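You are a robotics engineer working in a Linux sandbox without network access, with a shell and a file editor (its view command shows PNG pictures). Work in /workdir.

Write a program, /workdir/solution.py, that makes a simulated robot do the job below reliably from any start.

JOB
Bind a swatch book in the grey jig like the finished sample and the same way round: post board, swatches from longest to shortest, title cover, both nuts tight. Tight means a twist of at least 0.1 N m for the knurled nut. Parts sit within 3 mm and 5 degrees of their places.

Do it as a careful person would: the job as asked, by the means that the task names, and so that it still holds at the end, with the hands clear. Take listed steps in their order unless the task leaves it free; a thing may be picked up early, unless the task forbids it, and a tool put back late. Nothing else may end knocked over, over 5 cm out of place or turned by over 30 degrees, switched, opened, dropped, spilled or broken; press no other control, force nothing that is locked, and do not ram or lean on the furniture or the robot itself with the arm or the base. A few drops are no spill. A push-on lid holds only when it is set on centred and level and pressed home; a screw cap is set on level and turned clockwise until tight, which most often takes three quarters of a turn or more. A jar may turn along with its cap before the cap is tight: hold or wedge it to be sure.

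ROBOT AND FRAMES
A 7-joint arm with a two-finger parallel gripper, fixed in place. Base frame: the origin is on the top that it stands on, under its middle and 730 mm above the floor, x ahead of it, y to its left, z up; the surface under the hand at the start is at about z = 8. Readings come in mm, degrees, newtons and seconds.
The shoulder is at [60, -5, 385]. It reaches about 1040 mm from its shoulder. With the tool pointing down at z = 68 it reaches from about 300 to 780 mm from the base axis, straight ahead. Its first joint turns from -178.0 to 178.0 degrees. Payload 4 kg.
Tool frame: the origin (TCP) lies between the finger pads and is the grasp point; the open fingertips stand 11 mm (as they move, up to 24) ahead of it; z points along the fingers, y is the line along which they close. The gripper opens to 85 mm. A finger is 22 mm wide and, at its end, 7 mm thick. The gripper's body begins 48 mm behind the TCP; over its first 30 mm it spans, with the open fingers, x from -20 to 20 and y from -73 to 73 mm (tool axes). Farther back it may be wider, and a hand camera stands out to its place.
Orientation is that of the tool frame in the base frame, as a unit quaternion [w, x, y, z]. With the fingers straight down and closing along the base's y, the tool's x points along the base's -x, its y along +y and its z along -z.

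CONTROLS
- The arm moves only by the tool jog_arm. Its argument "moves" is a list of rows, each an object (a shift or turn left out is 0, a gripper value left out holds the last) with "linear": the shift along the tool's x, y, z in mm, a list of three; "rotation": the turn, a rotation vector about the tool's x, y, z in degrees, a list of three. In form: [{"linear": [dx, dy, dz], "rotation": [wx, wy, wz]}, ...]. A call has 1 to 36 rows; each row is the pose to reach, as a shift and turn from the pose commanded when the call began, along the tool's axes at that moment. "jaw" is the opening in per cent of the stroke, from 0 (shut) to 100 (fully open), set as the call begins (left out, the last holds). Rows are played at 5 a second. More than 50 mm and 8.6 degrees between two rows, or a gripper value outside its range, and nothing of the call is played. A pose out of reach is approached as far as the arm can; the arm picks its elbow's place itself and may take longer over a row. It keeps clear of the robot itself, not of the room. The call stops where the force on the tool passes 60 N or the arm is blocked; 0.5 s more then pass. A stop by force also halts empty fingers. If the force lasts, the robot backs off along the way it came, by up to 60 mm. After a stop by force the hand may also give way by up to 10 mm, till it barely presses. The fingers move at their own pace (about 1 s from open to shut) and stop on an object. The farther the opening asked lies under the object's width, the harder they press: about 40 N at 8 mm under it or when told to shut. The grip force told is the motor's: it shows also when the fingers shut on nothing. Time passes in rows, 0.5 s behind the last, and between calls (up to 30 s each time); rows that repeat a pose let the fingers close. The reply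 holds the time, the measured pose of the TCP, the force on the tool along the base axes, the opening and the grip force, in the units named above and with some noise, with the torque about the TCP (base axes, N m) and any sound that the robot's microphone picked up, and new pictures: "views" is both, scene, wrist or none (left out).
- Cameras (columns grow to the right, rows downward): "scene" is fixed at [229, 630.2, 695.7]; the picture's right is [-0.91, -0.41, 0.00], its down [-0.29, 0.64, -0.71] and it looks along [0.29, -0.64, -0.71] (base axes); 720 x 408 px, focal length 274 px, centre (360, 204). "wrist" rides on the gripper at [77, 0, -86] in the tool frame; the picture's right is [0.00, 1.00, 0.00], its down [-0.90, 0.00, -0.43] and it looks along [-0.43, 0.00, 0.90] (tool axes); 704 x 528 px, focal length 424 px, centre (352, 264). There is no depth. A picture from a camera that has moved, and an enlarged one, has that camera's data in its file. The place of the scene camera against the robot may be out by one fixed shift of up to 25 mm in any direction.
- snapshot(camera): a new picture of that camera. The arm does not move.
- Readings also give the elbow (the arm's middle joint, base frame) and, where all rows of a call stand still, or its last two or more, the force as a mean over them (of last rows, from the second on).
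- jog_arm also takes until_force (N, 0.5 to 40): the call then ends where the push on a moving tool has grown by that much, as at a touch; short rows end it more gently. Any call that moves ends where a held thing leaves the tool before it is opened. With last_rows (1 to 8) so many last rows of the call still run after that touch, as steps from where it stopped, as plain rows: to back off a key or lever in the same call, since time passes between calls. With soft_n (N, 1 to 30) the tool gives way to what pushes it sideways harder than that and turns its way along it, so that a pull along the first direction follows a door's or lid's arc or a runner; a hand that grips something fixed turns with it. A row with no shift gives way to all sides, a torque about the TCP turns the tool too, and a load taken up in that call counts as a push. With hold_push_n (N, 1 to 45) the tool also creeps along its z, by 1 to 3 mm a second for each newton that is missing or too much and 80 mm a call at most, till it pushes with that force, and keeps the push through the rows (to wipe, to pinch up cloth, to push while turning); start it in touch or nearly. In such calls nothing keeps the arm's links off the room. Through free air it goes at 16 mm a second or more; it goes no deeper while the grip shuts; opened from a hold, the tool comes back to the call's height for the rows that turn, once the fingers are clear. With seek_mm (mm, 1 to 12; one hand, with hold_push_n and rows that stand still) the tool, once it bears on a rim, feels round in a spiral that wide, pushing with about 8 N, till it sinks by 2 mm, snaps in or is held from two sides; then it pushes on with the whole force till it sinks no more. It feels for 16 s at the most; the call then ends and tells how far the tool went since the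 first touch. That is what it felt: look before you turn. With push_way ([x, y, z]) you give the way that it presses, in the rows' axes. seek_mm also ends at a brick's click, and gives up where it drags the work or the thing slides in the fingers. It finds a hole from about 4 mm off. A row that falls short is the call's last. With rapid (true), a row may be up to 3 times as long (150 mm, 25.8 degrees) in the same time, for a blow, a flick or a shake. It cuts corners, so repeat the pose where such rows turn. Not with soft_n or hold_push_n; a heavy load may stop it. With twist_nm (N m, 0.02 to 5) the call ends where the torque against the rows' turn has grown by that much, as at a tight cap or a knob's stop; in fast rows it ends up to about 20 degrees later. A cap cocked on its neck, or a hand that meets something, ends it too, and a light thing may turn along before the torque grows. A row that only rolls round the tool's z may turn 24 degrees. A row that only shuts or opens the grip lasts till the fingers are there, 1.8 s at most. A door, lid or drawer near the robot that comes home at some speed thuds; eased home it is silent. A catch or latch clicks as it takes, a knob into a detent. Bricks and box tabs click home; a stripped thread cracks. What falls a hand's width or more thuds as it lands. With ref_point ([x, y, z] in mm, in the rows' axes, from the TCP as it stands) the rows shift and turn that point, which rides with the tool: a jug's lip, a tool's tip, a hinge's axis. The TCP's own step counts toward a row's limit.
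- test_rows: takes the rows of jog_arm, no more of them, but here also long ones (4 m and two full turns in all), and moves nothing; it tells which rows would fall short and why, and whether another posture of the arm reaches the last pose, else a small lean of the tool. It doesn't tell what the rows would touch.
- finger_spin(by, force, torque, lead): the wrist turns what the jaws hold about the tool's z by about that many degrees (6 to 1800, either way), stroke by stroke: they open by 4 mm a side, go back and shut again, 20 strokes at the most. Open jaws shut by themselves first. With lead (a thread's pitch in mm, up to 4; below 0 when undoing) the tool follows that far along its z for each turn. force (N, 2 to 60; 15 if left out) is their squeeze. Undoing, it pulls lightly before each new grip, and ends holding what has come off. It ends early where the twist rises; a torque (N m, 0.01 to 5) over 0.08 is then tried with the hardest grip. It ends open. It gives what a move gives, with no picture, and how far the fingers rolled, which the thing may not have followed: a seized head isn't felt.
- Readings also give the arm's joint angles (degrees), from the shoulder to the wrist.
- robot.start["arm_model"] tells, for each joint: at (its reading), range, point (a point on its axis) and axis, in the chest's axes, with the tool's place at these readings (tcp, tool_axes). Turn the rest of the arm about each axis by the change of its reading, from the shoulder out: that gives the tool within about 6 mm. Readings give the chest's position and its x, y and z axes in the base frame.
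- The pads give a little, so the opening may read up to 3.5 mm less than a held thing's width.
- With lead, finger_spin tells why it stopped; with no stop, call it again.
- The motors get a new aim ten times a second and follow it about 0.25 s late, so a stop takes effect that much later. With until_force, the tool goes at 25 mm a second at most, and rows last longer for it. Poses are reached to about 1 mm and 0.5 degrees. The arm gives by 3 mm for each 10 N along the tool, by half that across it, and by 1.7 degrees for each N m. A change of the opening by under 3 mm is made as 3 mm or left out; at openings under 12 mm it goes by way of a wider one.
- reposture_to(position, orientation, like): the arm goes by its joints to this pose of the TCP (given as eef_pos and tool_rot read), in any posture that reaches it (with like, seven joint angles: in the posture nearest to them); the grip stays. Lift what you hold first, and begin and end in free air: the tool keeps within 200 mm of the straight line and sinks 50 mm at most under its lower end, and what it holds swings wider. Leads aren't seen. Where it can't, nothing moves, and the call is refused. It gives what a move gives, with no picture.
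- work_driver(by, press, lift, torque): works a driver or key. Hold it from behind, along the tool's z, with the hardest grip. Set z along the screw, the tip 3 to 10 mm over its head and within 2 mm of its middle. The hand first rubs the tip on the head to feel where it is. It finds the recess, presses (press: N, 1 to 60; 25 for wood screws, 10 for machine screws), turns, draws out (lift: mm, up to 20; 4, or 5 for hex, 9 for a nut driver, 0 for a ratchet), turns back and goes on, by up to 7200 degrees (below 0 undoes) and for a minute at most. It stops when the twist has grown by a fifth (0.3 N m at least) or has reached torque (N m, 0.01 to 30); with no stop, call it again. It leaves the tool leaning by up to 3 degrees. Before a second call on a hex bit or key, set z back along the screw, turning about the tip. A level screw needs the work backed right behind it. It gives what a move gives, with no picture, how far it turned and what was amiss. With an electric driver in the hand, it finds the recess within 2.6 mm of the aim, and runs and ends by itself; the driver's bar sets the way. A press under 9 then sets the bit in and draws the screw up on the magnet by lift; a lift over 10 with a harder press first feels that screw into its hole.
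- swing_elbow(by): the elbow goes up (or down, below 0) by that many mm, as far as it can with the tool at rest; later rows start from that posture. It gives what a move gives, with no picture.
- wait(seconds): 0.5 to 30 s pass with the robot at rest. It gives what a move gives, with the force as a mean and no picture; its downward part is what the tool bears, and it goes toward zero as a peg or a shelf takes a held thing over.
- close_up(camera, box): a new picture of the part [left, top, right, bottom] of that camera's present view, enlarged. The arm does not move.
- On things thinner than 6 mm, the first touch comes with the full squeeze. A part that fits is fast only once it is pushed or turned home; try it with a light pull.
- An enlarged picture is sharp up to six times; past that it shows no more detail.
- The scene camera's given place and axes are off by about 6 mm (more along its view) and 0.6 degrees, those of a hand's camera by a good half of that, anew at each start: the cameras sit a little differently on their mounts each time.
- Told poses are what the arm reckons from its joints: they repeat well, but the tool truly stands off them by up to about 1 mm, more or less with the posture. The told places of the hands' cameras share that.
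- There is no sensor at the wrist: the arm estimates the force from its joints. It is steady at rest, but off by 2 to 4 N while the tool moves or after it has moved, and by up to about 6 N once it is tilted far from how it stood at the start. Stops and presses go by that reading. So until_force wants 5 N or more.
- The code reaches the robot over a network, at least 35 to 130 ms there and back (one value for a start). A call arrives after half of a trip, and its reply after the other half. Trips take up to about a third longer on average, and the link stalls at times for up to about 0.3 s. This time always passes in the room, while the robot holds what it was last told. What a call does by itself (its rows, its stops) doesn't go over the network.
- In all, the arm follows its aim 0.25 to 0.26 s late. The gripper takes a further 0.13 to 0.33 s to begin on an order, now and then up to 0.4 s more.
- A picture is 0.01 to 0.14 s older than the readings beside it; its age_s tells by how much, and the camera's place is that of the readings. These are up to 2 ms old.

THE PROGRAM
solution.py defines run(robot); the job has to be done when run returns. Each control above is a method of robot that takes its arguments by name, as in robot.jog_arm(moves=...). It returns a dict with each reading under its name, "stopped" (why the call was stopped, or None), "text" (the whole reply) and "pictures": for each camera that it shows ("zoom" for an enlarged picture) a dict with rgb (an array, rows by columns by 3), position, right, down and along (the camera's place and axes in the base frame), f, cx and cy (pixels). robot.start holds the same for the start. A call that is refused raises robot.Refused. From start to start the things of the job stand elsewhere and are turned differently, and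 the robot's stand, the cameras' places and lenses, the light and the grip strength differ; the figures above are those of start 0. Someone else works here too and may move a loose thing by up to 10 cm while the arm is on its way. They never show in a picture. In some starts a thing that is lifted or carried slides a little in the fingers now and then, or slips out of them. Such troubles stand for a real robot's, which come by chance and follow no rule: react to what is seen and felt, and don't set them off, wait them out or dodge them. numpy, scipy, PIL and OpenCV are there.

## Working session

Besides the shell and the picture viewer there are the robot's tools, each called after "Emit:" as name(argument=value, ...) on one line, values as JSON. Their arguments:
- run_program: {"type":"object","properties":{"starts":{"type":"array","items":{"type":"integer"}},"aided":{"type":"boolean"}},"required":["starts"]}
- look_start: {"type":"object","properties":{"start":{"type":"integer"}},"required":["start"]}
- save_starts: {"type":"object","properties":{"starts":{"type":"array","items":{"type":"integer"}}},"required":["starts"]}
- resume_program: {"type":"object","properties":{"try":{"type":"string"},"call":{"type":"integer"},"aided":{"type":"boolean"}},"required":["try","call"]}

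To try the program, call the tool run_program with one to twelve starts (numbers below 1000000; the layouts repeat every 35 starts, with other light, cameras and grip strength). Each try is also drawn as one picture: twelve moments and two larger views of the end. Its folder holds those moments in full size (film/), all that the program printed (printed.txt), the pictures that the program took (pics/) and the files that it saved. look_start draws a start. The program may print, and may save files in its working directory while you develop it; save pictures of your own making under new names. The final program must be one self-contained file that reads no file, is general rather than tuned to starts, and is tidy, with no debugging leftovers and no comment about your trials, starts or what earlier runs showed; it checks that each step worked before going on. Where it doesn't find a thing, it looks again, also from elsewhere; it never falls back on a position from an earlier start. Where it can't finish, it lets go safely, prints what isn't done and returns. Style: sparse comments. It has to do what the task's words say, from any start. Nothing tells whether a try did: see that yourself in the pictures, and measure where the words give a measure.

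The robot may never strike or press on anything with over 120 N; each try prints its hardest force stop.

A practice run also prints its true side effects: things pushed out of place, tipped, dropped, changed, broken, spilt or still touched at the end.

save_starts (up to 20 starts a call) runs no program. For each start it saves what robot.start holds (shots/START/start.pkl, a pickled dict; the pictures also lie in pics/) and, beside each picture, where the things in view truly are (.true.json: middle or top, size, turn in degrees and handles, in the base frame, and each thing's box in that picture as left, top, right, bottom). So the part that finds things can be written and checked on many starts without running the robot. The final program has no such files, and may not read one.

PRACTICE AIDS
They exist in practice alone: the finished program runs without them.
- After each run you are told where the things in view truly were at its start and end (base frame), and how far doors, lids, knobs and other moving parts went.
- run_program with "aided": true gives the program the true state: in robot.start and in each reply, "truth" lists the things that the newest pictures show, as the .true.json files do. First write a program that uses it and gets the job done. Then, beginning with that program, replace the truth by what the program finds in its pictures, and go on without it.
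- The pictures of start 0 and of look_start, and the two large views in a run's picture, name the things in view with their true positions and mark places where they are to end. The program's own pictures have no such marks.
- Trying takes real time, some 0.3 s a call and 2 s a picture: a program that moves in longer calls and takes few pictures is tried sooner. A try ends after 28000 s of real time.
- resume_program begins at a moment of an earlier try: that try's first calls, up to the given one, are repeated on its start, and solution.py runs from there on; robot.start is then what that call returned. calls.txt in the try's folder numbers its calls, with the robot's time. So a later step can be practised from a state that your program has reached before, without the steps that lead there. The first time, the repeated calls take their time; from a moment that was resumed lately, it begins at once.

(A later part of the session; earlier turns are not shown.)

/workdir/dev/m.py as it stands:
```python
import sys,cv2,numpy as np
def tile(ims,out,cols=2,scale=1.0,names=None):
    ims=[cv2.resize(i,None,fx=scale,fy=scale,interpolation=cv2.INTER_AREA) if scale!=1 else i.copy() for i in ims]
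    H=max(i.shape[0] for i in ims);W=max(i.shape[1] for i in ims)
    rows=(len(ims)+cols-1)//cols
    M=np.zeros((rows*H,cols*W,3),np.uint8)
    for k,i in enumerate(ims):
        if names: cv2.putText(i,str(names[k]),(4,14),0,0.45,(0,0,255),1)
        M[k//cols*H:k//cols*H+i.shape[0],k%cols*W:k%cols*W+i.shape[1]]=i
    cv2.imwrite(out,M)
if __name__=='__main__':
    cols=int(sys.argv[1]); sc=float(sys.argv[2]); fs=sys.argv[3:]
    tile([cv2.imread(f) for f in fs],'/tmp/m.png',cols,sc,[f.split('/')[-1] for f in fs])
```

Emit:
run_program(starts=[0,3,8,14,16,25], aided=true)

```text
start 0: the program ran to its end; ended at 48 s after 15 calls; force stops 0; side effects: none; picture: runs/007_start0/film.png
truly, at the start (base frame, mm): post board middle [552.0, 199.0, 30.0], turned 36.0 degrees; paper swatch middle [272.0, 31.0, 10.0], turned -175.0 degrees; paper swatch middle [755.0, 125.0, 10.0], turned 177.0 degrees; paper swatch middle [258.0, 199.0, 10.0], turned -175.0 degrees; paper swatch middle [747.0, -43.0, 10.0], turned 177.0 degrees; paper swatch middle [280.0, -53.0, 10.0], turned -175.0 degrees; paper swatch middle [759.0, 209.0, 10.0], turned 177.0 degrees; paper swatch middle [751.0, 41.0, 10.0], turned 177.0 degrees; title cover middle [265.0, 115.0, 10.0], turned -175.0 degrees; knurled nut middle [842.0, 277.0, 6.0], turned 6.0 degrees; knurled nut middle [426.0, 139.0, 6.0], turned -161.0 degrees; finished sample middle [485.0, -157.0, 37.0], turned 156.0 degrees; second left window handle middle [285.0, -329.0, 447.0], turned to 0.0 degrees (shut 0.0, open 90.0); second left window sash middle [539.0, -403.0, 585.0], turned to 0.0 degrees (shut 0.0, open 80.0)
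truly, at the end (base frame, mm): post board middle [552.0, 199.0, 30.0], turned 36.0 degrees; paper swatch middle [272.0, 31.0, 10.0], turned -175.0 degrees; paper swatch middle [755.0, 125.0, 10.0], turned 177.0 degrees; paper swatch middle [258.0, 199.0, 10.0], turned -175.0 degrees; paper swatch middle [747.0, -43.0, 10.0], turned 177.0 degrees; paper swatch middle [280.0, -53.0, 10.0], turned -175.0 degrees; paper swatch middle [759.0, 209.0, 10.0], turned 177.0 degrees; paper swatch middle [751.0, 41.0, 10.0], turned 177.0 degrees; title cover middle [265.0, 115.0, 10.0], turned -175.0 degrees; knurled nut middle [842.0, 277.0, 6.0], turned 6.0 degrees; knurled nut middle [426.0, 139.0, 6.0], turned -161.0 degrees; slat rest middle [269.0, 73.0, 4.0], turned -175.0 degrees; slat rest middle [513.0, 227.0, 4.0], turned 179.0 degrees; finished sample middle [485.0, -157.0, 37.0], turned 156.0 degrees; slat rest middle [753.0, 83.0, 4.0], turned 177.0 degrees
truly, parts that move: second left window handle turns from 0 (shut) to 90 (open) degrees: 0 at the start, 0 to 0 on the way, 0 at the end; second left window sash turns from 0 (shut) to 80 (open) degrees: 0 at the start, 0 to 0 on the way, 0 at the end
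go 2.0 [479.2, 60.3, 330.2] F [2.4, -1.3, 1.1] w 85.3 0.1 q [39.0, 23.0, 43.3, 98.1, -16.9, 65.6, -171.0]  err [-0.8  0.3  0.2] [-0.23 -0.11 -0.  ]
rep 10.6 [479.9, 59.8, 329.8] F [-0.6, -1.5, 0.7] w 85.3 0.0 q [-0.4, 20.4, -11.2, 96.6, 4.2, 63.3, -12.1]  err [-0.1 -0.2 -0.2] [ 0.23 -0.11 -0.23]
high 12.4 [469.7, 39.8, 460.1] F [1.1, -1.3, -1.4] w 85.3 0.1 q [-3.3, -3.3, -10.2, 105.1, 2.7, 53.4, -8.3]  err [-0.3 -0.2  0.1] [ 0.27  0.04 -0.17]
far 14.8 [680.8, 78.1, 299.7] F [0.6, -2.6, 1.7] w 85.3 0.0 q [4.6, 32.7, -6.9, 88.0, 13.7, 35.4, -19.3]  err [-0.08  0.1  -0.3 ] [-0.09  0.04 -0.14]
roll0 16.7 [510.8, 77.9, 220.6] F [-1.0, 0.0, -0.4] w 85.3 0.1 q [1.4, 33.2, -12.2, 99.4, 8.7, 48.5, -17.4]  err [-0.07 -0.1   0.6 ] [0.11 0.11 0.  ]
roll+ 20.0 [510.9, 77.7, 219.6] F [-0.9, 0.3, 1.0] w 85.3 0.0 q [-12.5, 37.2, -34.1, 99.0, 25.5, 51.6, 47.8]  err [ 0.02 -0.3  -0.4 ] [ 0.16 -0.01  0.18]
roll- 25.1 [510.9, 78.2, 219.9] F [0.2, -1.2, 0.2] w 85.3 0.1 q [15.8, 32.1, 9.0, 100.4, -6.5, 47.7, -83.7]  err [ 0.02  0.2  -0.1 ] [ 0.01 -0.16  0.14]
jig 28.3 [467.2, 78.0, 155.0] F [-0.5, -0.7, 0.6] w 85.3 0.0 q [17.0, 30.9, 4.3, 128.7, 26.6, 4.4, -39.9]  err [ 0.28  0.   -0.21] [-0.23 -0.14 -0.03]
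board 30.1 [501.4, 199.0, 142.6] F [1.3, -2.7, 0.9] w 85.3 0.1 q [39.0, 37.8, 11.9, 117.6, 19.3, 8.5, -49.5]  err [ 0.02  0.   -0.12] [ 0.04  0.08 -0.23]
sw164 32.5 [294.9, 33.4, 121.9] F [0.0, -0.9, 1.1] w 85.3 0.0 q [-5.1, 38.6, -16.4, 127.9, 16.0, 33.7, -19.2]  err [-0.64  0.34  0.  ] [ 0.   -0.15  0.11]
sw134 35.6 [697.0, -40.6, 112.7] F [0.5, -1.0, 0.9] w 85.3 0.0 q [-9.8, 52.5, -10.0, 88.2, 20.9, 20.6, -16.3]  err [ 0.2  -0.23 -0.02] [-0.05 -0.17 -0.03]
sw114 38.0 [708.3, 211.3, 112.7] F [0.9, -2.3, -0.1] w 85.3 0.1 q [21.3, 56.8, -0.8, 75.7, 18.0, 30.3, -38.8]  err [-0.5  -0.33 -0.02] [-0.05 -0.17 -0.03]
sw94 41.2 [282.8, 116.2, 122.8] F [0.0, -1.4, 3.0] w 85.3 0.0 q [9.7, 37.5, -16.5, 128.9, 10.3, 29.6, -29.0]  err [ 0.13 -0.35 -0.18] [ 0.04  0.08 -0.26]
nut 45.0 [795.1, 260.4, 98.8] F [-0.6, -0.8, 0.5] w 85.3 0.1 q [14.5, 70.5, -14.8, 47.1, 19.2, 44.1, -9.2]  err [0.16 0.07 0.07] [-0.18  0.11 -0.01]
nut 48.1 [401.5, 130.2, 108.5] F [1.5, -1.9, 1.6] w 85.3 0.0 q [16.2, 37.4, -6.0, 127.9, 22.8, 9.7, -22.5]  err [-0.19  0.43  0.45] [-0.19  0.14 -0.16]

start 3: the program ran to its end; ended at 45 s after 15 calls; force stops 0; side effects: none; picture: runs/007_start3/film.png
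truly, at the start (base frame, mm): post board middle [499.0, 169.0, 31.0], turned -94.0 degrees; paper swatch middle [301.0, 128.0, 10.0], turned 171.0 degrees; paper swatch middle [777.0, 148.0, 10.0], turned 170.0 degrees; paper swatch middle [328.0, 294.0, 10.0], turned 171.0 degrees; paper swatch middle [748.0, -18.0, 10.0], turned 170.0 degrees; paper swatch middle [287.0, 45.0, 10.0], turned 171.0 degrees; paper swatch middle [792.0, 230.0, 10.0], turned 170.0 degrees; paper swatch middle [763.0, 65.0, 10.0], turned 170.0 degrees; title cover middle [315.0, 211.0, 10.0], turned 171.0 degrees; knurled nut middle [654.0, 114.0, 6.0], turned 163.0 degrees; knurled nut middle [608.0, 81.0, 6.0], turned -171.0 degrees; slat rest middle [308.0, 170.0, 4.0], turned 171.0 degrees; slat rest middle [530.0, 320.0, 4.0], turned -180.0 degrees; finished sample middle [530.0, -52.0, 37.0], turned -165.0 degrees; second left window handle middle [285.0, -229.0, 447.0], turned to 0.0 degrees (shut 0.0, open 90.0)
truly, at the end (base frame, mm): post board middle [499.0, 169.0, 31.0], turned -94.0 degrees; paper swatch middle [301.0, 128.0, 10.0], turned 171.0 degrees; paper swatch middle [777.0, 148.0, 10.0], turned 170.0 degrees; paper swatch middle [328.0, 294.0, 10.0], turned 171.0 degrees; paper swatch middle [748.0, -18.0, 10.0], turned 170.0 degrees; paper swatch middle [287.0, 45.0, 10.0], turned 171.0 degrees; paper swatch middle [792.0, 230.0, 10.0], turned 170.0 degrees; paper swatch middle [763.0, 65.0, 10.0], turned 170.0 degrees; title cover middle [315.0, 211.0, 10.0], turned 171.0 degrees; knurled nut middle [654.0, 114.0, 6.0], turned 163.0 degrees; knurled nut middle [608.0, 81.0, 6.0], turned -171.0 degrees; finished sample middle [530.0, -52.0, 37.0], turned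 -165.0 degrees; slat rest middle [770.0, 106.0, 4.0], turned 170.0 degrees; slat rest middle [530.0, 320.0, 4.0], turned -180.0 degrees; slat rest middle [308.0, 170.0, 4.0], turned 171.0 degrees
truly, parts that move: second left window handle turns from 0 (shut) to 90 (open) degrees: 0 at the start, 0 to 0 on the way, 0 at the end; second left window sash turns from 0 (shut) to 80 (open) degrees: 0 at the start, 0 to 0 on the way, 0 at the end
go 1.2 [479.9, 59.4, 329.8] F [0.0, 0.6, -1.0] w 85.3 0.1 q [-24.9, 27.4, -48.1, 95.6, 21.7, 66.8, 151.3]  err [-0.1 -0.6 -0.2] [0.23 0.   0.  ]
rep 10.2 [480.3, 60.2, 329.6] F [0.7, 1.4, -1.4] w 85.3 0.1 q [-0.7, 20.5, -11.9, 96.5, 4.7, 63.3, -12.6]  err [ 0.3  0.2 -0.4] [-0.11 -0.11  0.  ]
high 11.9 [469.8, 40.0, 460.1] F [1.2, 0.3, -1.3] w 85.3 0.1 q [-4.1, -3.3, -11.0, 105.0, 2.7, 53.3, -8.1]  err [-0.2  0.   0.1] [ 0.09 -0.07  0.14]
far 14.6 [708.8, 137.9, 300.0] F [0.8, 1.7, -0.3] w 85.3 0.1 q [9.9, 37.6, -8.4, 78.9, 17.7, 40.6, -26.5]  err [-0.08  0.03  0.  ] [ 0.09 -0.07  0.14]
roll0 16.6 [538.9, 137.6, 219.8] F [0.2, 0.6, -1.5] w 85.3 0.0 q [6.8, 37.7, -14.7, 91.0, 11.4, 52.7, -25.3]  err [ 0.02 -0.28 -0.2 ] [-0.11  0.    0.11]
roll+ 19.8 [539.0, 138.1, 219.8] F [-0.2, 0.1, -0.8] w 85.3 0.1 q [-4.8, 41.9, -34.8, 90.4, 27.2, 56.5, 41.6]  err [ 0.12  0.22 -0.2 ] [0.   0.   0.02]
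roll- 24.9 [538.5, 137.8, 220.0] F [1.4, 0.0, -0.2] w 85.3 0.1 q [20.7, 36.4, 7.7, 91.9, -6.1, 51.9, -90.5]  err [-0.38 -0.07  0.  ] [ 0.18 -0.15  0.23]
jig 28.1 [487.0, 137.8, 152.4] F [0.4, 0.2, -1.5] w 85.3 0.1 q [30.5, 33.7, 10.3, 125.1, 30.8, 3.5, -53.1]  err [ 0.14 -0.07 -0.29] [ 0.21 -0.04  0.15]
board 29.5 [448.7, 169.0, 143.8] F [1.6, 2.1, -0.3] w 85.3 0.1 q [43.6, 34.4, 17.6, 129.2, 27.0, 0.0, -57.3]  err [0.32 0.   0.08] [ 0.21 -0.04  0.15]
sw164 31.6 [311.0, 127.4, 124.1] F [-1.2, 0.0, -1.9] w 85.3 0.1 q [5.6, 37.2, -20.6, 128.1, 14.9, 26.5, -46.2]  err [0.31 0.94 0.16] [-0.08 -0.29  0.02]
sw134 34.8 [698.6, -9.6, 112.7] F [1.6, 0.9, -1.4] w 85.3 0.0 q [-3.8, 52.5, -8.1, 87.7, 27.3, 22.2, -33.8]  err [ 0.11 -0.33 -0.02] [-0.09 -0.22 -0.15]
sw114 37.3 [742.4, 239.3, 112.6] F [0.0, 1.6, -0.5] w 85.3 0.1 q [21.3, 62.7, -6.3, 61.7, 25.6, 41.4, -50.6]  err [-0.09  0.57 -0.12] [-0.09 -0.22 -0.15]
sw94 40.7 [304.9, 212.4, 124.0] F [-0.8, 0.9, -1.0] w 85.3 0.0 q [31.9, 34.7, -11.1, 128.6, 18.1, 18.6, -67.3]  err [-0.1  -0.18  0.08] [-0.08 -0.07  0.05]
nut 43.3 [605.9, 104.4, 98.7] F [0.5, 0.3, -0.9] w 85.3 0.0 q [5.8, 47.7, -7.2, 106.0, 37.6, 8.1, -35.5]  err [ 0.93 -0.19 -0.03] [-0.02 -0.   -0.15]
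nut 44.7 [558.9, 73.8, 99.1] F [1.4, 0.1, -1.9] w 85.3 0.1 q [8.5, 44.2, 0.4, 116.2, 37.2, -0.6, -37.0]  err [0.29 0.1  0.37] [ 0.03  0.02 -0.01]

start 8: the program ran to its end; ended at 55 s after 15 calls; force stops 0; side effects: none; picture: runs/007_start8/film.png
truly, at the start (base frame, mm): post board middle [609.0, -19.0, 29.0], turned -120.0 degrees; paper swatch middle [284.0, -239.0, 10.0], turned -161.0 degrees; paper swatch middle [764.0, -186.0, 10.0], turned 172.0 degrees; paper swatch middle [230.0, -80.0, 10.0], turned -161.0 degrees; paper swatch middle [742.0, -353.0, 10.0], turned 172.0 degrees; paper swatch middle [312.0, -318.0, 10.0], turned -161.0 degrees; paper swatch middle [775.0, -103.0, 10.0], turned 172.0 degrees; paper swatch middle [753.0, -270.0, 10.0], turned 172.0 degrees; title cover middle [257.0, -159.0, 10.0], turned -161.0 degrees; knurled nut middle [738.0, -18.0, 6.0], turned -5.0 degrees; knurled nut middle [421.0, 4.0, 6.0], turned 164.0 degrees; slat rest middle [530.0, 20.0, 4.0], turned -180.0 degrees
truly, at the end (base frame, mm): post board middle [609.0, -19.0, 29.0], turned -120.0 degrees; paper swatch middle [284.0, -239.0, 10.0], turned -161.0 degrees; paper swatch middle [876.0, -187.0, 10.0], turned 155.0 degrees; paper swatch middle [230.0, -80.0, 10.0], turned -161.0 degrees; paper swatch middle [826.0, -336.0, 10.0], turned 167.0 degrees; paper swatch middle [312.0, -318.0, 10.0], turned -161.0 degrees; paper swatch middle [880.0, -90.0, 10.0], turned 168.0 degrees; paper swatch middle [844.0, -254.0, 10.0], turned 167.0 degrees; title cover middle [257.0, -159.0, 10.0], turned -161.0 degrees; knurled nut middle [684.0, -15.0, 6.0], turned 50.0 degrees; knurled nut middle [421.0, 4.0, 6.0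], turned 164.0 degrees; slat rest middle [530.0, 20.0, 4.0], turned -180.0 degrees; finished sample middle [503.0, -277.0, 37.0], turned -167.0 degrees; slat rest middle [856.0, -214.0, 4.0], turned 166.0 degrees; slat rest middle [271.0, -199.0, 4.0], turned -161.0 degrees
truly, parts that move: second left window handle turns from 0 (shut) to 90 (open) degrees: 0 at the start, 0 to 0 on the way, 0 at the end
go 1.5 [480.1, 59.3, 330.4] F [0.6, -0.3, 0.0] w 85.1 0.1 q [-16.2, 23.6, -34.0, 95.9, 14.2, 64.8, 158.4]  err [ 0.1 -0.7  0.4] [ 0.11 -0.    0.  ]
rep 10.8 [480.0, 60.2, 330.2] F [-0.3, -0.2, -1.0] w 85.1 0.0 q [-0.1, 20.6, -11.1, 96.3, 4.4, 63.7, -12.1]  err [0.  0.2 0.2] [-0.11  0.11  0.23]
high 12.8 [470.1, 39.8, 459.7] F [-0.1, 0.6, -2.0] w 85.1 0.1 q [-3.3, -3.2, -10.4, 105.0, 3.1, 53.4, -8.4]  err [ 0.1 -0.2 -0.3] [-0.14  0.04  0.09]
far 15.8 [684.6, -213.8, 299.7] F [-0.7, 0.1, -1.8] w 85.1 0.1 q [-25.8, 37.7, -4.0, 78.5, -10.8, 41.3, 30.0]  err [-0.02 -0.3  -0.3 ] [-0.14  0.04  0.09]
roll0 17.8 [514.6, -213.6, 219.8] F [-0.1, -1.8, -0.6] w 85.1 0.1 q [-23.9, 36.8, 2.5, 90.9, -2.2, 52.1, 27.4]  err [-0.02 -0.1  -0.2 ] [ 0.11 -0.34  0.11]
roll+ 20.9 [514.6, -213.6, 220.3] F [-0.8, -0.9, -1.9] w 85.1 0.1 q [-37.0, 38.6, -18.9, 90.2, 14.5, 53.5, 93.3]  err [-0.02 -0.1   0.3 ] [-0.01 -0.16  0.02]
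roll- 26.1 [514.2, -213.5, 219.9] F [0.8, -0.4, -1.4] w 85.1 0.1 q [-11.0, 38.1, 23.4, 91.3, -17.8, 54.4, -39.4]  err [-0.42  0.   -0.1 ] [ 0.25 -0.06  0.23]
jig 29.3 [462.5, -213.2, 152.5] F [-0.1, -0.9, -0.1] w 85.1 0.0 q [-49.7, 36.5, -19.1, 121.3, -2.1, 7.2, 37.7]  err [-0.11  0.3  -0.19] [-0.07 -0.15 -0.25]
board 31.5 [558.3, -18.7, 141.7] F [-2.1, 0.0, -1.2] w 85.1 0.0 q [-2.3, 37.9, 0.7, 116.9, -14.3, 5.3, 16.5]  err [-0.08  0.3  -0.02] [ 0.04 -0.15 -0.23]
sw164 35.0 [207.1, -265.1, 95.0] F [-1.4, 0.0, -1.2] w 85.1 0.0 q [-136.3, 74.6, -59.7, 126.9, 52.7, 28.7, 63.9]  err [-0.34  0.26  0.  ] [ 0.13 -0.05 -0.04]
sw134 38.6 [692.4, -345.6, 112.5] F [-1.2, 0.5, 0.4] w 85.1 0.1 q [-45.2, 65.2, -30.3, 64.0, 29.8, 38.9, 6.7]  err [ 0.18  0.4  -0.22] [-0.04  0.27 -0.28]
sw114 40.9 [725.1, -95.3, 112.5] F [-1.3, 0.1, -1.1] w 85.1 0.1 q [-17.6, 56.7, -17.4, 79.6, 30.6, 27.8, -22.8]  err [-0.12  0.7  -0.22] [-0.06  0.14 -0.17]
sw94 47.3 [378.6, -156.3, 101.8] F [-3.5, 1.6, -1.8] w 85.1 0.1 q [-106.7, 109.3, -86.5, 145.2, 122.9, 66.3, -31.2]  err [216.25  35.29   6.8 ] [ -1.3   13.46 -10.  ]
nut 51.8 [850.5, -86.4, 15.2] F [-6.1, -3.1, 24.6] w 86.6 2.0 q [-6.1, 96.7, -100.5, 5.7, 105.8, 72.7, -9.6]  err [162.4  -69.72 -83.53] [-2.03  8.02 -8.18]
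nut 54.8 [569.1, -27.6, 47.1] F [0.6, 0.3, -0.5] w 85.1 0.1 q [-35.8, 98.4, -94.4, 83.1, 93.9, 98.2, -54.0]  err [166.92 -31.39 -62.52] [-0.5   9.   -7.53]

start 14: the program ran to its end; ended at 47 s after 15 calls; force stops 0; side effects: none; picture: runs/007_start14/film.png
truly, at the start (base frame, mm): post board middle [448.0, -40.0, 31.0], turned -161.0 degrees; paper swatch middle [265.0, -208.0, 10.0], turned 179.0 degrees; paper swatch middle [710.0, -46.0, 10.0], turned -178.0 degrees; paper swatch middle [267.0, -40.0, 10.0], turned 179.0 degrees; paper swatch middle [715.0, -214.0, 10.0], turned -178.0 degrees; paper swatch middle [264.0, -292.0, 10.0], turned 179.0 degrees; paper swatch middle [707.0, 38.0, 10.0], turned -178.0 degrees; paper swatch middle [712.0, -130.0, 10.0], turned -178.0 degrees; title cover middle [266.0, -124.0, 10.0], turned 179.0 degrees; knurled nut middle [429.0, 62.0, 6.0], turned 28.0 degrees; knurled nut middle [583.0, 58.0, 6.0], turned -164.0 degrees; second left window handle middle [285.0, -529.0, 447.0], turned to 0.0 degrees (shut 0.0, open 90.0); finished sample middle [630.0, -338.0, 37.0], turned 178.0 degrees; second left window sash middle [539.0, -603.0, 585.0], turned to 0.0 degrees (shut 0.0, open 80.0); slat rest middle [266.0, -166.0, 4.0], turned 179.0 degrees; slat rest middle [502.0, -18.0, 4.0], turned -176.0 degrees
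truly, at the end (base frame, mm): post board middle [448.0, -40.0, 31.0], turned -161.0 degrees; paper swatch middle [265.0, -208.0, 10.0], turned 179.0 degrees; paper swatch middle [710.0, -46.0, 10.0], turned -178.0 degrees; paper swatch middle [267.0, -40.0, 10.0], turned 179.0 degrees; paper swatch middle [715.0, -214.0, 10.0], turned -178.0 degrees; paper swatch middle [264.0, -292.0, 10.0], turned 179.0 degrees; paper swatch middle [707.0, 38.0, 10.0], turned -178.0 degrees; paper swatch middle [712.0, -130.0, 10.0], turned -178.0 degrees; title cover middle [266.0, -124.0, 10.0], turned 179.0 degrees; knurled nut middle [429.0, 62.0, 6.0], turned 28.0 degrees; knurled nut middle [583.0, 58.0, 6.0], turned -164.0 degrees; slat rest middle [502.0, -18.0, 4.0], turned -176.0 degrees; slat rest middle [711.0, -88.0, 4.0], turned -178.0 degrees; slat rest middle [266.0, -166.0, 4.0], turned 179.0 degrees; finished sample middle [630.0, -338.0, 37.0], turned 178.0 degrees
truly, parts that move: second left window handle turns from 0 (shut) to 90 (open) degrees: 0 at the start, 0 to 0 on the way, 0 at the end; second left window sash turns from 0 (shut) to 80 (open) degrees: 0 at the start, 0 to 0 on the way, 0 at the end
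go 2.6 [480.1, 59.8, 329.6] F [2.9, -0.1, 0.6] w 85.3 0.0 q [31.6, 21.5, 32.6, 97.6, -12.5, 64.6, -175.4]  err [ 0.1 -0.2 -0.4] [-0.11  0.    0.  ]
rep 11.6 [479.6, 59.8, 329.6] F [1.3, 0.1, -0.4] w 85.3 0.0 q [-0.8, 20.7, -12.0, 96.3, 4.7, 63.6, -12.7]  err [-0.4 -0.2 -0.4] [-0.11  0.11 -0.11]
high 13.3 [469.6, 40.1, 460.1] F [0.1, -0.2, -0.3] w 85.3 0.0 q [-4.0, -3.4, -11.1, 105.1, 3.0, 53.3, -8.5]  err [-0.4  0.1  0.1] [ 0.02 -0.18 -0.11]
far 16.0 [658.0, -127.1, 299.8] F [1.6, 0.8, -0.1] w 85.3 0.1 q [-19.4, 31.3, -6.1, 90.7, -5.5, 34.0, 18.6]  err [-0.25 -0.1  -0.2 ] [ 0.02 -0.07 -0.11]
roll0 18.0 [488.3, -127.1, 220.0] F [0.9, 2.1, 0.8] w 85.3 0.1 q [-17.2, 31.3, -0.9, 102.0, 0.8, 46.9, 15.9]  err [ 0.05 -0.1   0.  ] [-0.11  0.11  0.  ]
roll+ 21.2 [488.7, -127.1, 220.4] F [2.4, 0.9, 0.0] w 85.3 0.0 q [-31.6, 33.4, -22.4, 101.5, 16.7, 48.3, 81.1]  err [ 0.45 -0.1   0.4 ] [-0.32  0.03 -0.23]
roll- 26.5 [488.8, -127.0, 220.0] F [1.8, 0.8, -0.9] w 85.3 0.0 q [-2.3, 32.0, 21.0, 102.6, -14.7, 48.1, -49.8]  err [0.55 0.   0.  ] [-0.01  0.16 -0.02]
jig 29.8 [447.1, -126.4, 155.8] F [2.3, 0.9, 0.6] w 85.3 0.1 q [-32.2, 31.5, -12.3, 128.1, 4.4, 6.0, 18.1]  err [ 0.09  0.6  -0.15] [-0.11 -0.1  -0.02]
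board 31.5 [424.1, -39.9, 152.0] F [2.2, 0.6, 0.6] w 85.3 0.0 q [-8.7, 29.8, -2.1, 127.9, 1.1, 15.2, 5.7]  err [ 0.07  0.1  -0.22] [-0.1  -0.11 -0.24]
sw164 33.7 [270.3, -208.3, 123.6] F [1.0, 1.3, -1.4] w 85.3 0.1 q [-38.2, 34.9, 1.3, 127.9, 11.5, 24.9, 27.8]  err [-0.53 -0.2  -0.62] [0.17 0.06 0.18]
sw134 36.7 [664.8, -215.8, 112.6] F [2.3, 2.4, 0.0] w 85.3 0.0 q [-30.7, 53.9, -12.1, 85.0, 1.8, 23.7, 25.4]  err [ 0.04 -0.05 -0.12] [ 0.02 -0.04 -0.14]
sw114 39.1 [656.6, 36.4, 112.7] F [1.2, 0.5, -0.5] w 85.3 0.1 q [5.0, 48.5, 2.1, 97.4, -3.7, 14.1, 1.4]  err [-0.16  0.15 -0.02] [ 0.04 -0.04 -0.25]
sw94 42.3 [285.7, -124.2, 122.5] F [0.1, 1.8, 0.1] w 85.3 0.0 q [-18.5, 36.5, 5.1, 128.0, 5.6, 30.6, 17.0]  err [-0.01  0.14 -0.15] [ 0.11 -0.13  0.17]
nut 44.8 [407.2, 59.2, 108.8] F [1.2, 0.8, -0.1] w 85.3 0.0 q [10.0, 36.7, 0.6, 128.8, -1.1, 10.5, 1.2]  err [ 0.32  0.92 -0.1 ] [-0.22 -0.04  0.1 ]
nut 46.6 [533.3, 52.8, 98.5] F [0.9, 0.4, -0.4] w 85.3 0.1 q [5.9, 43.0, -0.3, 121.7, -1.2, -4.8, 1.6]  err [-0.08  0.3  -0.23] [ 0.02 -0.07  0.19]

start 16: the program ran to its end; ended at 49 s after 15 calls; force stops 0; side effects: none; picture: runs/007_start16/film.png
truly, at the start (base frame, mm): post board middle [463.0, 252.0, 29.0], turned 13.0 degrees; paper swatch middle [207.0, 152.0, 10.0], turned 165.0 degrees; paper swatch middle [702.0, 177.0, 10.0], turned -178.0 degrees; paper swatch middle [250.0, 315.0, 10.0], turned 165.0 degrees; paper swatch middle [709.0, 9.0, 10.0], turned -178.0 degrees; paper swatch middle [185.0, 71.0, 10.0], turned 165.0 degrees; paper swatch middle [699.0, 261.0, 10.0], turned -178.0 degrees; paper swatch middle [706.0, 93.0, 10.0], turned -178.0 degrees; title cover middle [229.0, 233.0, 10.0], turned 165.0 degrees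; knurled nut middle [750.0, 347.0, 6.0], turned -5.0 degrees; knurled nut middle [602.0, 307.0, 6.0], turned 172.0 degrees; finished sample middle [456.0, 13.0, 37.0], turned 153.0 degrees; slat rest middle [436.0, 297.0, 4.0], turned -168.0 degrees; slat rest middle [218.0, 193.0, 4.0], turned 165.0 degrees; slat rest middle [704.0, 135.0, 4.0], turned -178.0 degrees
truly, at the end (base frame, mm): post board middle [463.0, 252.0, 29.0], turned 13.0 degrees; paper swatch middle [702.0, 177.0, 10.0], turned -178.0 degrees; paper swatch middle [250.0, 315.0, 10.0], turned 165.0 degrees; paper swatch middle [709.0, 9.0, 10.0], turned -178.0 degrees; paper swatch middle [699.0, 261.0, 10.0], turned -178.0 degrees; paper swatch middle [706.0, 93.0, 10.0], turned -178.0 degrees; knurled nut middle [750.0, 347.0, 6.0], turned -5.0 degrees; knurled nut middle [602.0, 307.0, 6.0], turned 172.0 degrees; slat rest middle [436.0, 297.0, 4.0], turned -168.0 degrees; slat rest middle [218.0, 193.0, 4.0], turned 165.0 degrees
truly, parts that move: second left window sash turns from 0 (shut) to 80 (open) degrees: 0 at the start, 0 to 0 on the way, 0 at the end
go 1.4 [480.5, 59.6, 330.6] F [-0.6, -1.2, 0.8] w 85.2 0.1 q [-18.6, 24.4, -37.6, 95.7, 16.1, 65.2, 156.6]  err [ 0.5 -0.4  0.6] [ 0.11  0.   -0.11]
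rep 10.7 [479.8, 60.7, 330.1] F [-0.7, -3.4, 0.0] w 85.2 0.1 q [0.5, 20.5, -10.1, 96.3, 3.8, 63.6, -11.8]  err [-0.2  0.7  0.1] [ 0.11  0.23 -0.11]
high 12.5 [469.9, 39.6, 459.7] F [-1.1, 1.6, 0.5] w 85.2 0.1 q [-2.2, -3.2, -9.4, 105.0, 3.4, 53.5, -8.8]  err [-0.1 -0.4 -0.3] [-0.11  0.04 -0.02]
far 14.9 [630.5, 164.3, 299.8] F [-1.2, 1.1, 0.9] w 85.2 0.1 q [13.8, 29.9, -9.9, 93.3, 23.9, 36.0, -38.2]  err [-0.38  0.43 -0.2 ] [-0.11  0.04 -0.02]
roll0 16.9 [461.2, 163.7, 219.8] F [-1.9, -2.1, -0.7] w 85.2 0.1 q [10.1, 31.1, -16.9, 104.4, 11.9, 46.0, -33.0]  err [ 0.32 -0.18 -0.2 ] [ 0.23 -0.11  0.  ]
roll+ 20.1 [460.8, 164.1, 219.9] F [-0.6, -0.4, 1.0] w 85.2 0.0 q [-3.9, 36.0, -39.1, 103.9, 28.9, 50.2, 31.0]  err [-0.07  0.22 -0.1 ] [ 0.06 -0.25 -0.23]
roll- 25.3 [460.9, 163.7, 220.2] F [0.2, 0.4, -0.3] w 85.2 0.1 q [25.6, 29.6, 5.0, 105.1, -3.5, 45.3, -98.8]  err [ 0.02 -0.18  0.2 ] [ 0.18 -0.15 -0.1 ]
jig 28.5 [422.5, 163.5, 156.0] F [-0.6, 0.0, 0.4] w 85.2 0.0 q [32.1, 30.3, 3.0, 128.3, 34.3, 10.4, -62.9]  err [ 0.14 -0.38 -0.64] [-0.13  0.18  0.1 ]
board 30.1 [412.5, 252.3, 141.9] F [-0.3, 0.0, 0.9] w 85.2 0.0 q [58.4, 36.1, 17.7, 124.8, 31.1, 7.2, -75.8]  err [0.12 0.3  0.18] [ 0.02 -0.04 -0.11]
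sw164 35.7 [192.0, 197.0, 107.6] F [0.2, 1.3, 1.1] w 85.2 0.1 q [104.3, 54.6, -5.3, 141.9, -101.5, -42.7, -23.7]  err [79.77 19.61 12.6 ] [1.31 8.49 4.03]
sw134 37.3 [222.8, 189.5, 103.3] F [-1.3, 1.0, 1.1] w 85.2 0.1 q [79.9, 59.9, -26.8, 144.9, -90.5, -62.4, -29.6]  err [-435.96  182.25   -9.42] [ -2.54 -22.36 -11.98]
sw114 39.7 [266.3, 438.5, 99.2] F [-0.2, 0.6, -0.3] w 85.2 0.0 q [73.5, 60.9, -25.9, 98.7, -105.6, -69.2, 22.5]  err [-382.46  179.25  -13.52] [ -2.56 -22.41 -11.88]
sw94 43.1 [-18.3, 494.8, -33.3] F [1.0, 1.1, 0.5] w 85.2 0.1 q [108.3, 100.5, -44.1, 34.6, -103.8, -107.8, 18.5]  err [-167.73  240.48 -128.3 ] [ -2.23 -15.07  -5.71]
nut 47.1 [523.1, 512.7, 113.8] F [-2.2, 0.7, 0.3] w 85.2 0.2 q [36.9, 68.3, -45.2, 78.3, -87.0, -60.1, 85.9]  err [-182.3   188.13   15.07] [ -2.06 -15.08  -5.93]
nut 49.0 [377.3, 484.3, 76.6] F [-0.8, 1.2, 2.0] w 85.2 0.0 q [44.7, 67.6, -45.5, 98.5, -79.6, -65.3, 61.3]  err [-181.26  201.9   -22.13] [ -2.03 -14.98  -5.69]

start 25: the program ran to its end; ended at 47 s after 15 calls; force stops 0; side effects: none; picture: runs/007_start25/film.png
truly, at the start (base frame, mm): post board middle [595.0, 284.0, 32.0], turned 26.0 degrees; paper swatch middle [291.0, 27.0, 10.0], turned -178.0 degrees; paper swatch middle [760.0, 102.0, 10.0], turned -180.0 degrees; paper swatch middle [284.0, 195.0, 10.0], turned -178.0 degrees; paper swatch middle [760.0, -66.0, 10.0], turned -180.0 degrees; paper swatch middle [294.0, -57.0, 10.0], turned -178.0 degrees; paper swatch middle [759.0, 186.0, 10.0], turned -180.0 degrees; paper swatch middle [760.0, 18.0, 10.0], turned -180.0 degrees; title cover middle [288.0, 111.0, 10.0], turned -178.0 degrees; knurled nut middle [547.0, 27.0, 6.0], turned -67.0 degrees; knurled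 nut middle [383.0, 114.0, 6.0], turned -46.0 degrees; second left window handle middle [285.0, -279.0, 447.0], turned to 0.0 degrees (shut 0.0, open 90.0); second left window sash middle [539.0, -353.0, 585.0], turned to 0.0 degrees (shut 0.0, open 80.0); finished sample middle [510.0, -99.0, 37.0], turned -169.0 degrees
truly, at the end (base frame, mm): post board middle [595.0, 284.0, 32.0], turned 26.0 degrees; paper swatch middle [291.0, 27.0, 10.0], turned -178.0 degrees; paper swatch middle [760.0, 102.0, 10.0], turned -180.0 degrees; paper swatch middle [284.0, 195.0, 10.0], turned -178.0 degrees; paper swatch middle [760.0, -66.0, 10.0], turned -180.0 degrees; paper swatch middle [294.0, -57.0, 10.0], turned -178.0 degrees; paper swatch middle [759.0, 186.0, 10.0], turned -180.0 degrees; paper swatch middle [760.0, 18.0, 10.0], turned -180.0 degrees; title cover middle [288.0, 111.0, 10.0], turned -178.0 degrees; knurled nut middle [547.0, 27.0, 6.0], turned -67.0 degrees; knurled nut middle [383.0, 114.0, 6.0], turned -46.0 degrees; slat rest middle [289.0, 69.0, 4.0], turned -178.0 degrees; slat rest middle [535.0, 263.0, 4.0], turned 180.0 degrees; finished sample middle [510.0, -99.0, 37.0], turned -169.0 degrees; slat rest middle [760.0, 60.0, 4.0], turned -180.0 degrees
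truly, parts that move: second left window handle turns from 0 (shut) to 90 (open) degrees: 0 at the start, 0 to 0 on the way, 0 at the end; second left window sash turns from 0 (shut) to 80 (open) degrees: 0 at the start, 0 to 0 on the way, 0 at the end
go 2.0 [479.3, 60.1, 329.7] F [-3.2, 0.0, -1.6] w 85.1 0.1 q [33.6, 21.6, 35.2, 97.9, -13.4, 64.6, -174.7]  err [-0.7  0.1 -0.3] [-0.23  0.   -0.  ]
rep 10.9 [479.7, 60.0, 329.4] F [-1.6, -0.2, 0.3] w 85.1 0.1 q [0.6, 20.4, -10.1, 96.5, 3.9, 63.4, -11.9]  err [-0.3  0.  -0.6] [ 0.11  0.   -0.23]
high 12.7 [470.0, 39.8, 460.3] F [-0.8, 1.8, 1.6] w 85.1 0.1 q [-2.1, -3.4, -9.3, 105.1, 3.3, 53.4, -8.8]  err [ 0.  -0.2  0.3] [ 0.05 -0.07 -0.22]
far 15.1 [694.5, 64.6, 299.6] F [0.0, -0.6, -1.3] w 85.1 0.1 q [2.1, 34.2, -8.3, 85.5, 13.7, 36.5, -17.4]  err [ 0.   0.1 -0.4] [ 0.02  0.04 -0.11]
roll0 17.1 [524.3, 64.8, 220.0] F [-1.2, 0.6, -0.3] w 85.1 0.1 q [0.6, 34.1, -11.0, 97.3, 8.4, 49.4, -15.5]  err [-0.2  0.3  0. ] [-0.23  0.   -0.23]
roll+ 20.3 [524.5, 64.3, 219.8] F [-0.2, 0.9, 0.2] w 85.1 0.1 q [-13.3, 38.2, -33.3, 96.7, 25.5, 52.9, 50.1]  err [ 0.  -0.2 -0.2] [-0.16  0.01  0.18]
roll- 25.6 [524.1, 64.7, 219.4] F [-0.6, -0.6, 1.5] w 85.1 0.0 q [15.3, 33.5, 11.2, 98.0, -8.1, 49.3, -80.7]  err [-0.4  0.2 -0.6] [-0.16 -0.01 -0.02]
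jig 28.8 [477.4, 64.8, 154.0] F [0.2, 2.9, 0.0] w 85.1 0.0 q [14.4, 31.5, 4.2, 128.4, 27.9, 3.0, -38.8]  err [-0.44  0.3  -0.41] [-0.23  0.17 -0.04]
board 31.0 [544.4, 284.3, 144.9] F [0.9, 2.3, 0.3] w 85.1 0.0 q [42.4, 43.5, 8.7, 101.0, 16.9, 20.6, -52.2]  err [0.02 0.3  0.18] [ 0.04  0.08 -0.23]
sw164 33.8 [308.3, 27.4, 123.0] F [-1.7, -0.9, -0.6] w 85.1 0.1 q [-5.0, 37.1, -13.4, 128.4, 13.0, 31.0, -16.9]  err [-0.43 -0.22  0.02] [ 0.13 -0.05 -0.17]
sw134 37.0 [710.0, -66.3, 112.2] F [0.1, 1.7, 0.0] w 85.1 0.0 q [-13.3, 54.2, -11.1, 84.0, 15.8, 23.3, -5.3]  err [ 0.27 -0.3  -0.52] [ 0.02  0.19 -0.11]
sw114 39.4 [708.7, 186.0, 112.5] F [-0.8, 0.7, -0.8] w 85.1 0.0 q [18.7, 55.8, 0.0, 78.1, 13.5, 28.0, -29.8]  err [-0.03  0.   -0.22] [ 0.02  0.19 -0.11]
sw94 42.7 [301.7, 111.4, 123.6] F [0.2, -0.3, 0.1] w 85.1 0.1 q [10.6, 36.5, -12.7, 128.0, 6.9, 28.6, -26.0]  err [-0.08 -0.08  0.07] [-0.11 -0.02  0.09]
nut 44.9 [497.2, 23.8, 99.0] F [-2.5, -0.1, 1.0] w 85.1 0.0 q [6.9, 41.6, 5.4, 128.9, 18.4, -11.0, -19.0]  err [ 0.05 -0.44  0.27] [-0.08 -0.06 -0.05]
nut 46.7 [368.9, 108.7, 110.0] F [-1.9, -1.0, -1.2] w 85.1 0.2 q [13.8, 36.7, -7.4, 129.1, 17.8, 15.1, -17.5]  err [ 0.23 -0.24 -0.21] [-0.11 -0.02  0.01]
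```

```bash
cd /workdir; ls runs; cat runs/*_start25/printed.txt | cut -c1-170
```

```text
002_start1
005_start4
006_start4
007_start0
007_start14
007_start16
007_start25
007_start3
007_start8
go 2.0 [479.3, 60.1, 329.7] F [-3.2, 0.0, -1.6] w 85.1 0.1 q [33.6, 21.6, 35.2, 97.9, -13.4, 64.6, -174.7]  err [-0.7  0.1 -0.3] [-0.23  0.   -0.  ]
rep 10.9 [479.7, 60.0, 329.4] F [-1.6, -0.2, 0.3] w 85.1 0.1 q [0.6, 20.4, -10.1, 96.5, 3.9, 63.4, -11.9]  err [-0.3  0.  -0.6] [ 0.11  0.   -0.23]
high 12.7 [470.0, 39.8, 460.3] F [-0.8, 1.8, 1.6] w 85.1 0.1 q [-2.1, -3.4, -9.3, 105.1, 3.3, 53.4, -8.8]  err [ 0.  -0.2  0.3] [ 0.05 -0.07 -0.22]
far 15.1 [694.5, 64.6, 299.6] F [0.0, -0.6, -1.3] w 85.1 0.1 q [2.1, 34.2, -8.3, 85.5, 13.7, 36.5, -17.4]  err [ 0.   0.1 -0.4] [ 0.02  0.04 -0.11]
roll0 17.1 [524.3, 64.8, 220.0] F [-1.2, 0.6, -0.3] w 85.1 0.1 q [0.6, 34.1, -11.0, 97.3, 8.4, 49.4, -15.5]  err [-0.2  0.3  0. ] [-0.23  0.   -0.23]
roll+ 20.3 [524.5, 64.3, 219.8] F [-0.2, 0.9, 0.2] w 85.1 0.1 q [-13.3, 38.2, -33.3, 96.7, 25.5, 52.9, 50.1]  err [ 0.  -0.2 -0.2] [-0.16  0.01  0.18]
roll- 25.6 [524.1, 64.7, 219.4] F [-0.6, -0.6, 1.5] w 85.1 0.0 q [15.3, 33.5, 11.2, 98.0, -8.1, 49.3, -80.7]  err [-0.4  0.2 -0.6] [-0.16 -0.01 -0.02]
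jig 28.8 [477.4, 64.8, 154.0] F [0.2, 2.9, 0.0] w 85.1 0.0 q [14.4, 31.5, 4.2, 128.4, 27.9, 3.0, -38.8]  err [-0.44  0.3  -0.41] [-0.23  0.17 -0.04]
board 31.0 [544.4, 284.3, 144.9] F [0.9, 2.3, 0.3] w 85.1 0.0 q [42.4, 43.5, 8.7, 101.0, 16.9, 20.6, -52.2]  err [0.02 0.3  0.18] [ 0.04  0.08 -0.23]
sw164 33.8 [308.3, 27.4, 123.0] F [-1.7, -0.9, -0.6] w 85.1 0.1 q [-5.0, 37.1, -13.4, 128.4, 13.0, 31.0, -16.9]  err [-0.43 -0.22  0.02] [ 0.13 -0.05 -0.17]
sw134 37.0 [710.0, -66.3, 112.2] F [0.1, 1.7, 0.0] w 85.1 0.0 q [-13.3, 54.2, -11.1, 84.0, 15.8, 23.3, -5.3]  err [ 0.27 -0.3  -0.52] [ 0.02  0.19 -0.11]
sw114 39.4 [708.7, 186.0, 112.5] F [-0.8, 0.7, -0.8] w 85.1 0.0 q [18.7, 55.8, 0.0, 78.1, 13.5, 28.0, -29.8]  err [-0.03  0.   -0.22] [ 0.02  0.19 -0.11]
sw94 42.7 [301.7, 111.4, 123.6] F [0.2, -0.3, 0.1] w 85.1 0.1 q [10.6, 36.5, -12.7, 128.0, 6.9, 28.6, -26.0]  err [-0.08 -0.08  0.07] [-0.11 -0.02  0.09]
nut 44.9 [497.2, 23.8, 99.0] F [-2.5, -0.1, 1.0] w 85.1 0.0 q [6.9, 41.6, 5.4, 128.9, 18.4, -11.0, -19.0]  err [ 0.05 -0.44  0.27] [-0.08 -0.06 -0.05]
nut 46.7 [368.9, 108.7, 110.0] F [-1.9, -1.0, -1.2] w 85.1 0.2 q [13.8, 36.7, -7.4, 129.1, 17.8, 15.1, -17.5]  err [ 0.23 -0.24 -0.21] [-0.11 -0.02  0.01]
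```

```bash
cd /workdir; cat > dev/lg.py <<'E'
import pickle,glob,numpy as np,cv2
from m import tile
def load(run):
    L=pickle.load(open(f'/workdir/runs/{run}/log.pkl','rb'))
    return L
def pics(run):
    out=[]
    for tag,r in load(run):
        if isinstance(r,dict) and r.get('pictures'):
            for c,p in r['pictures'].items():
                if c!='scene': out.append((tag,p,r))
    return out
E
cd dev; python3 -c "
from lg import *
ims=[];n=[]
for run in ['007_start25','007_start14']:
    for tag,p,r in pics(run)[:6]:
        ims.append(p['rgb'][:,:,::-1]);n.append(tag)
tile(ims,'/tmp/m.png',3,0.85,n)
"
```

```text
(no output)
```

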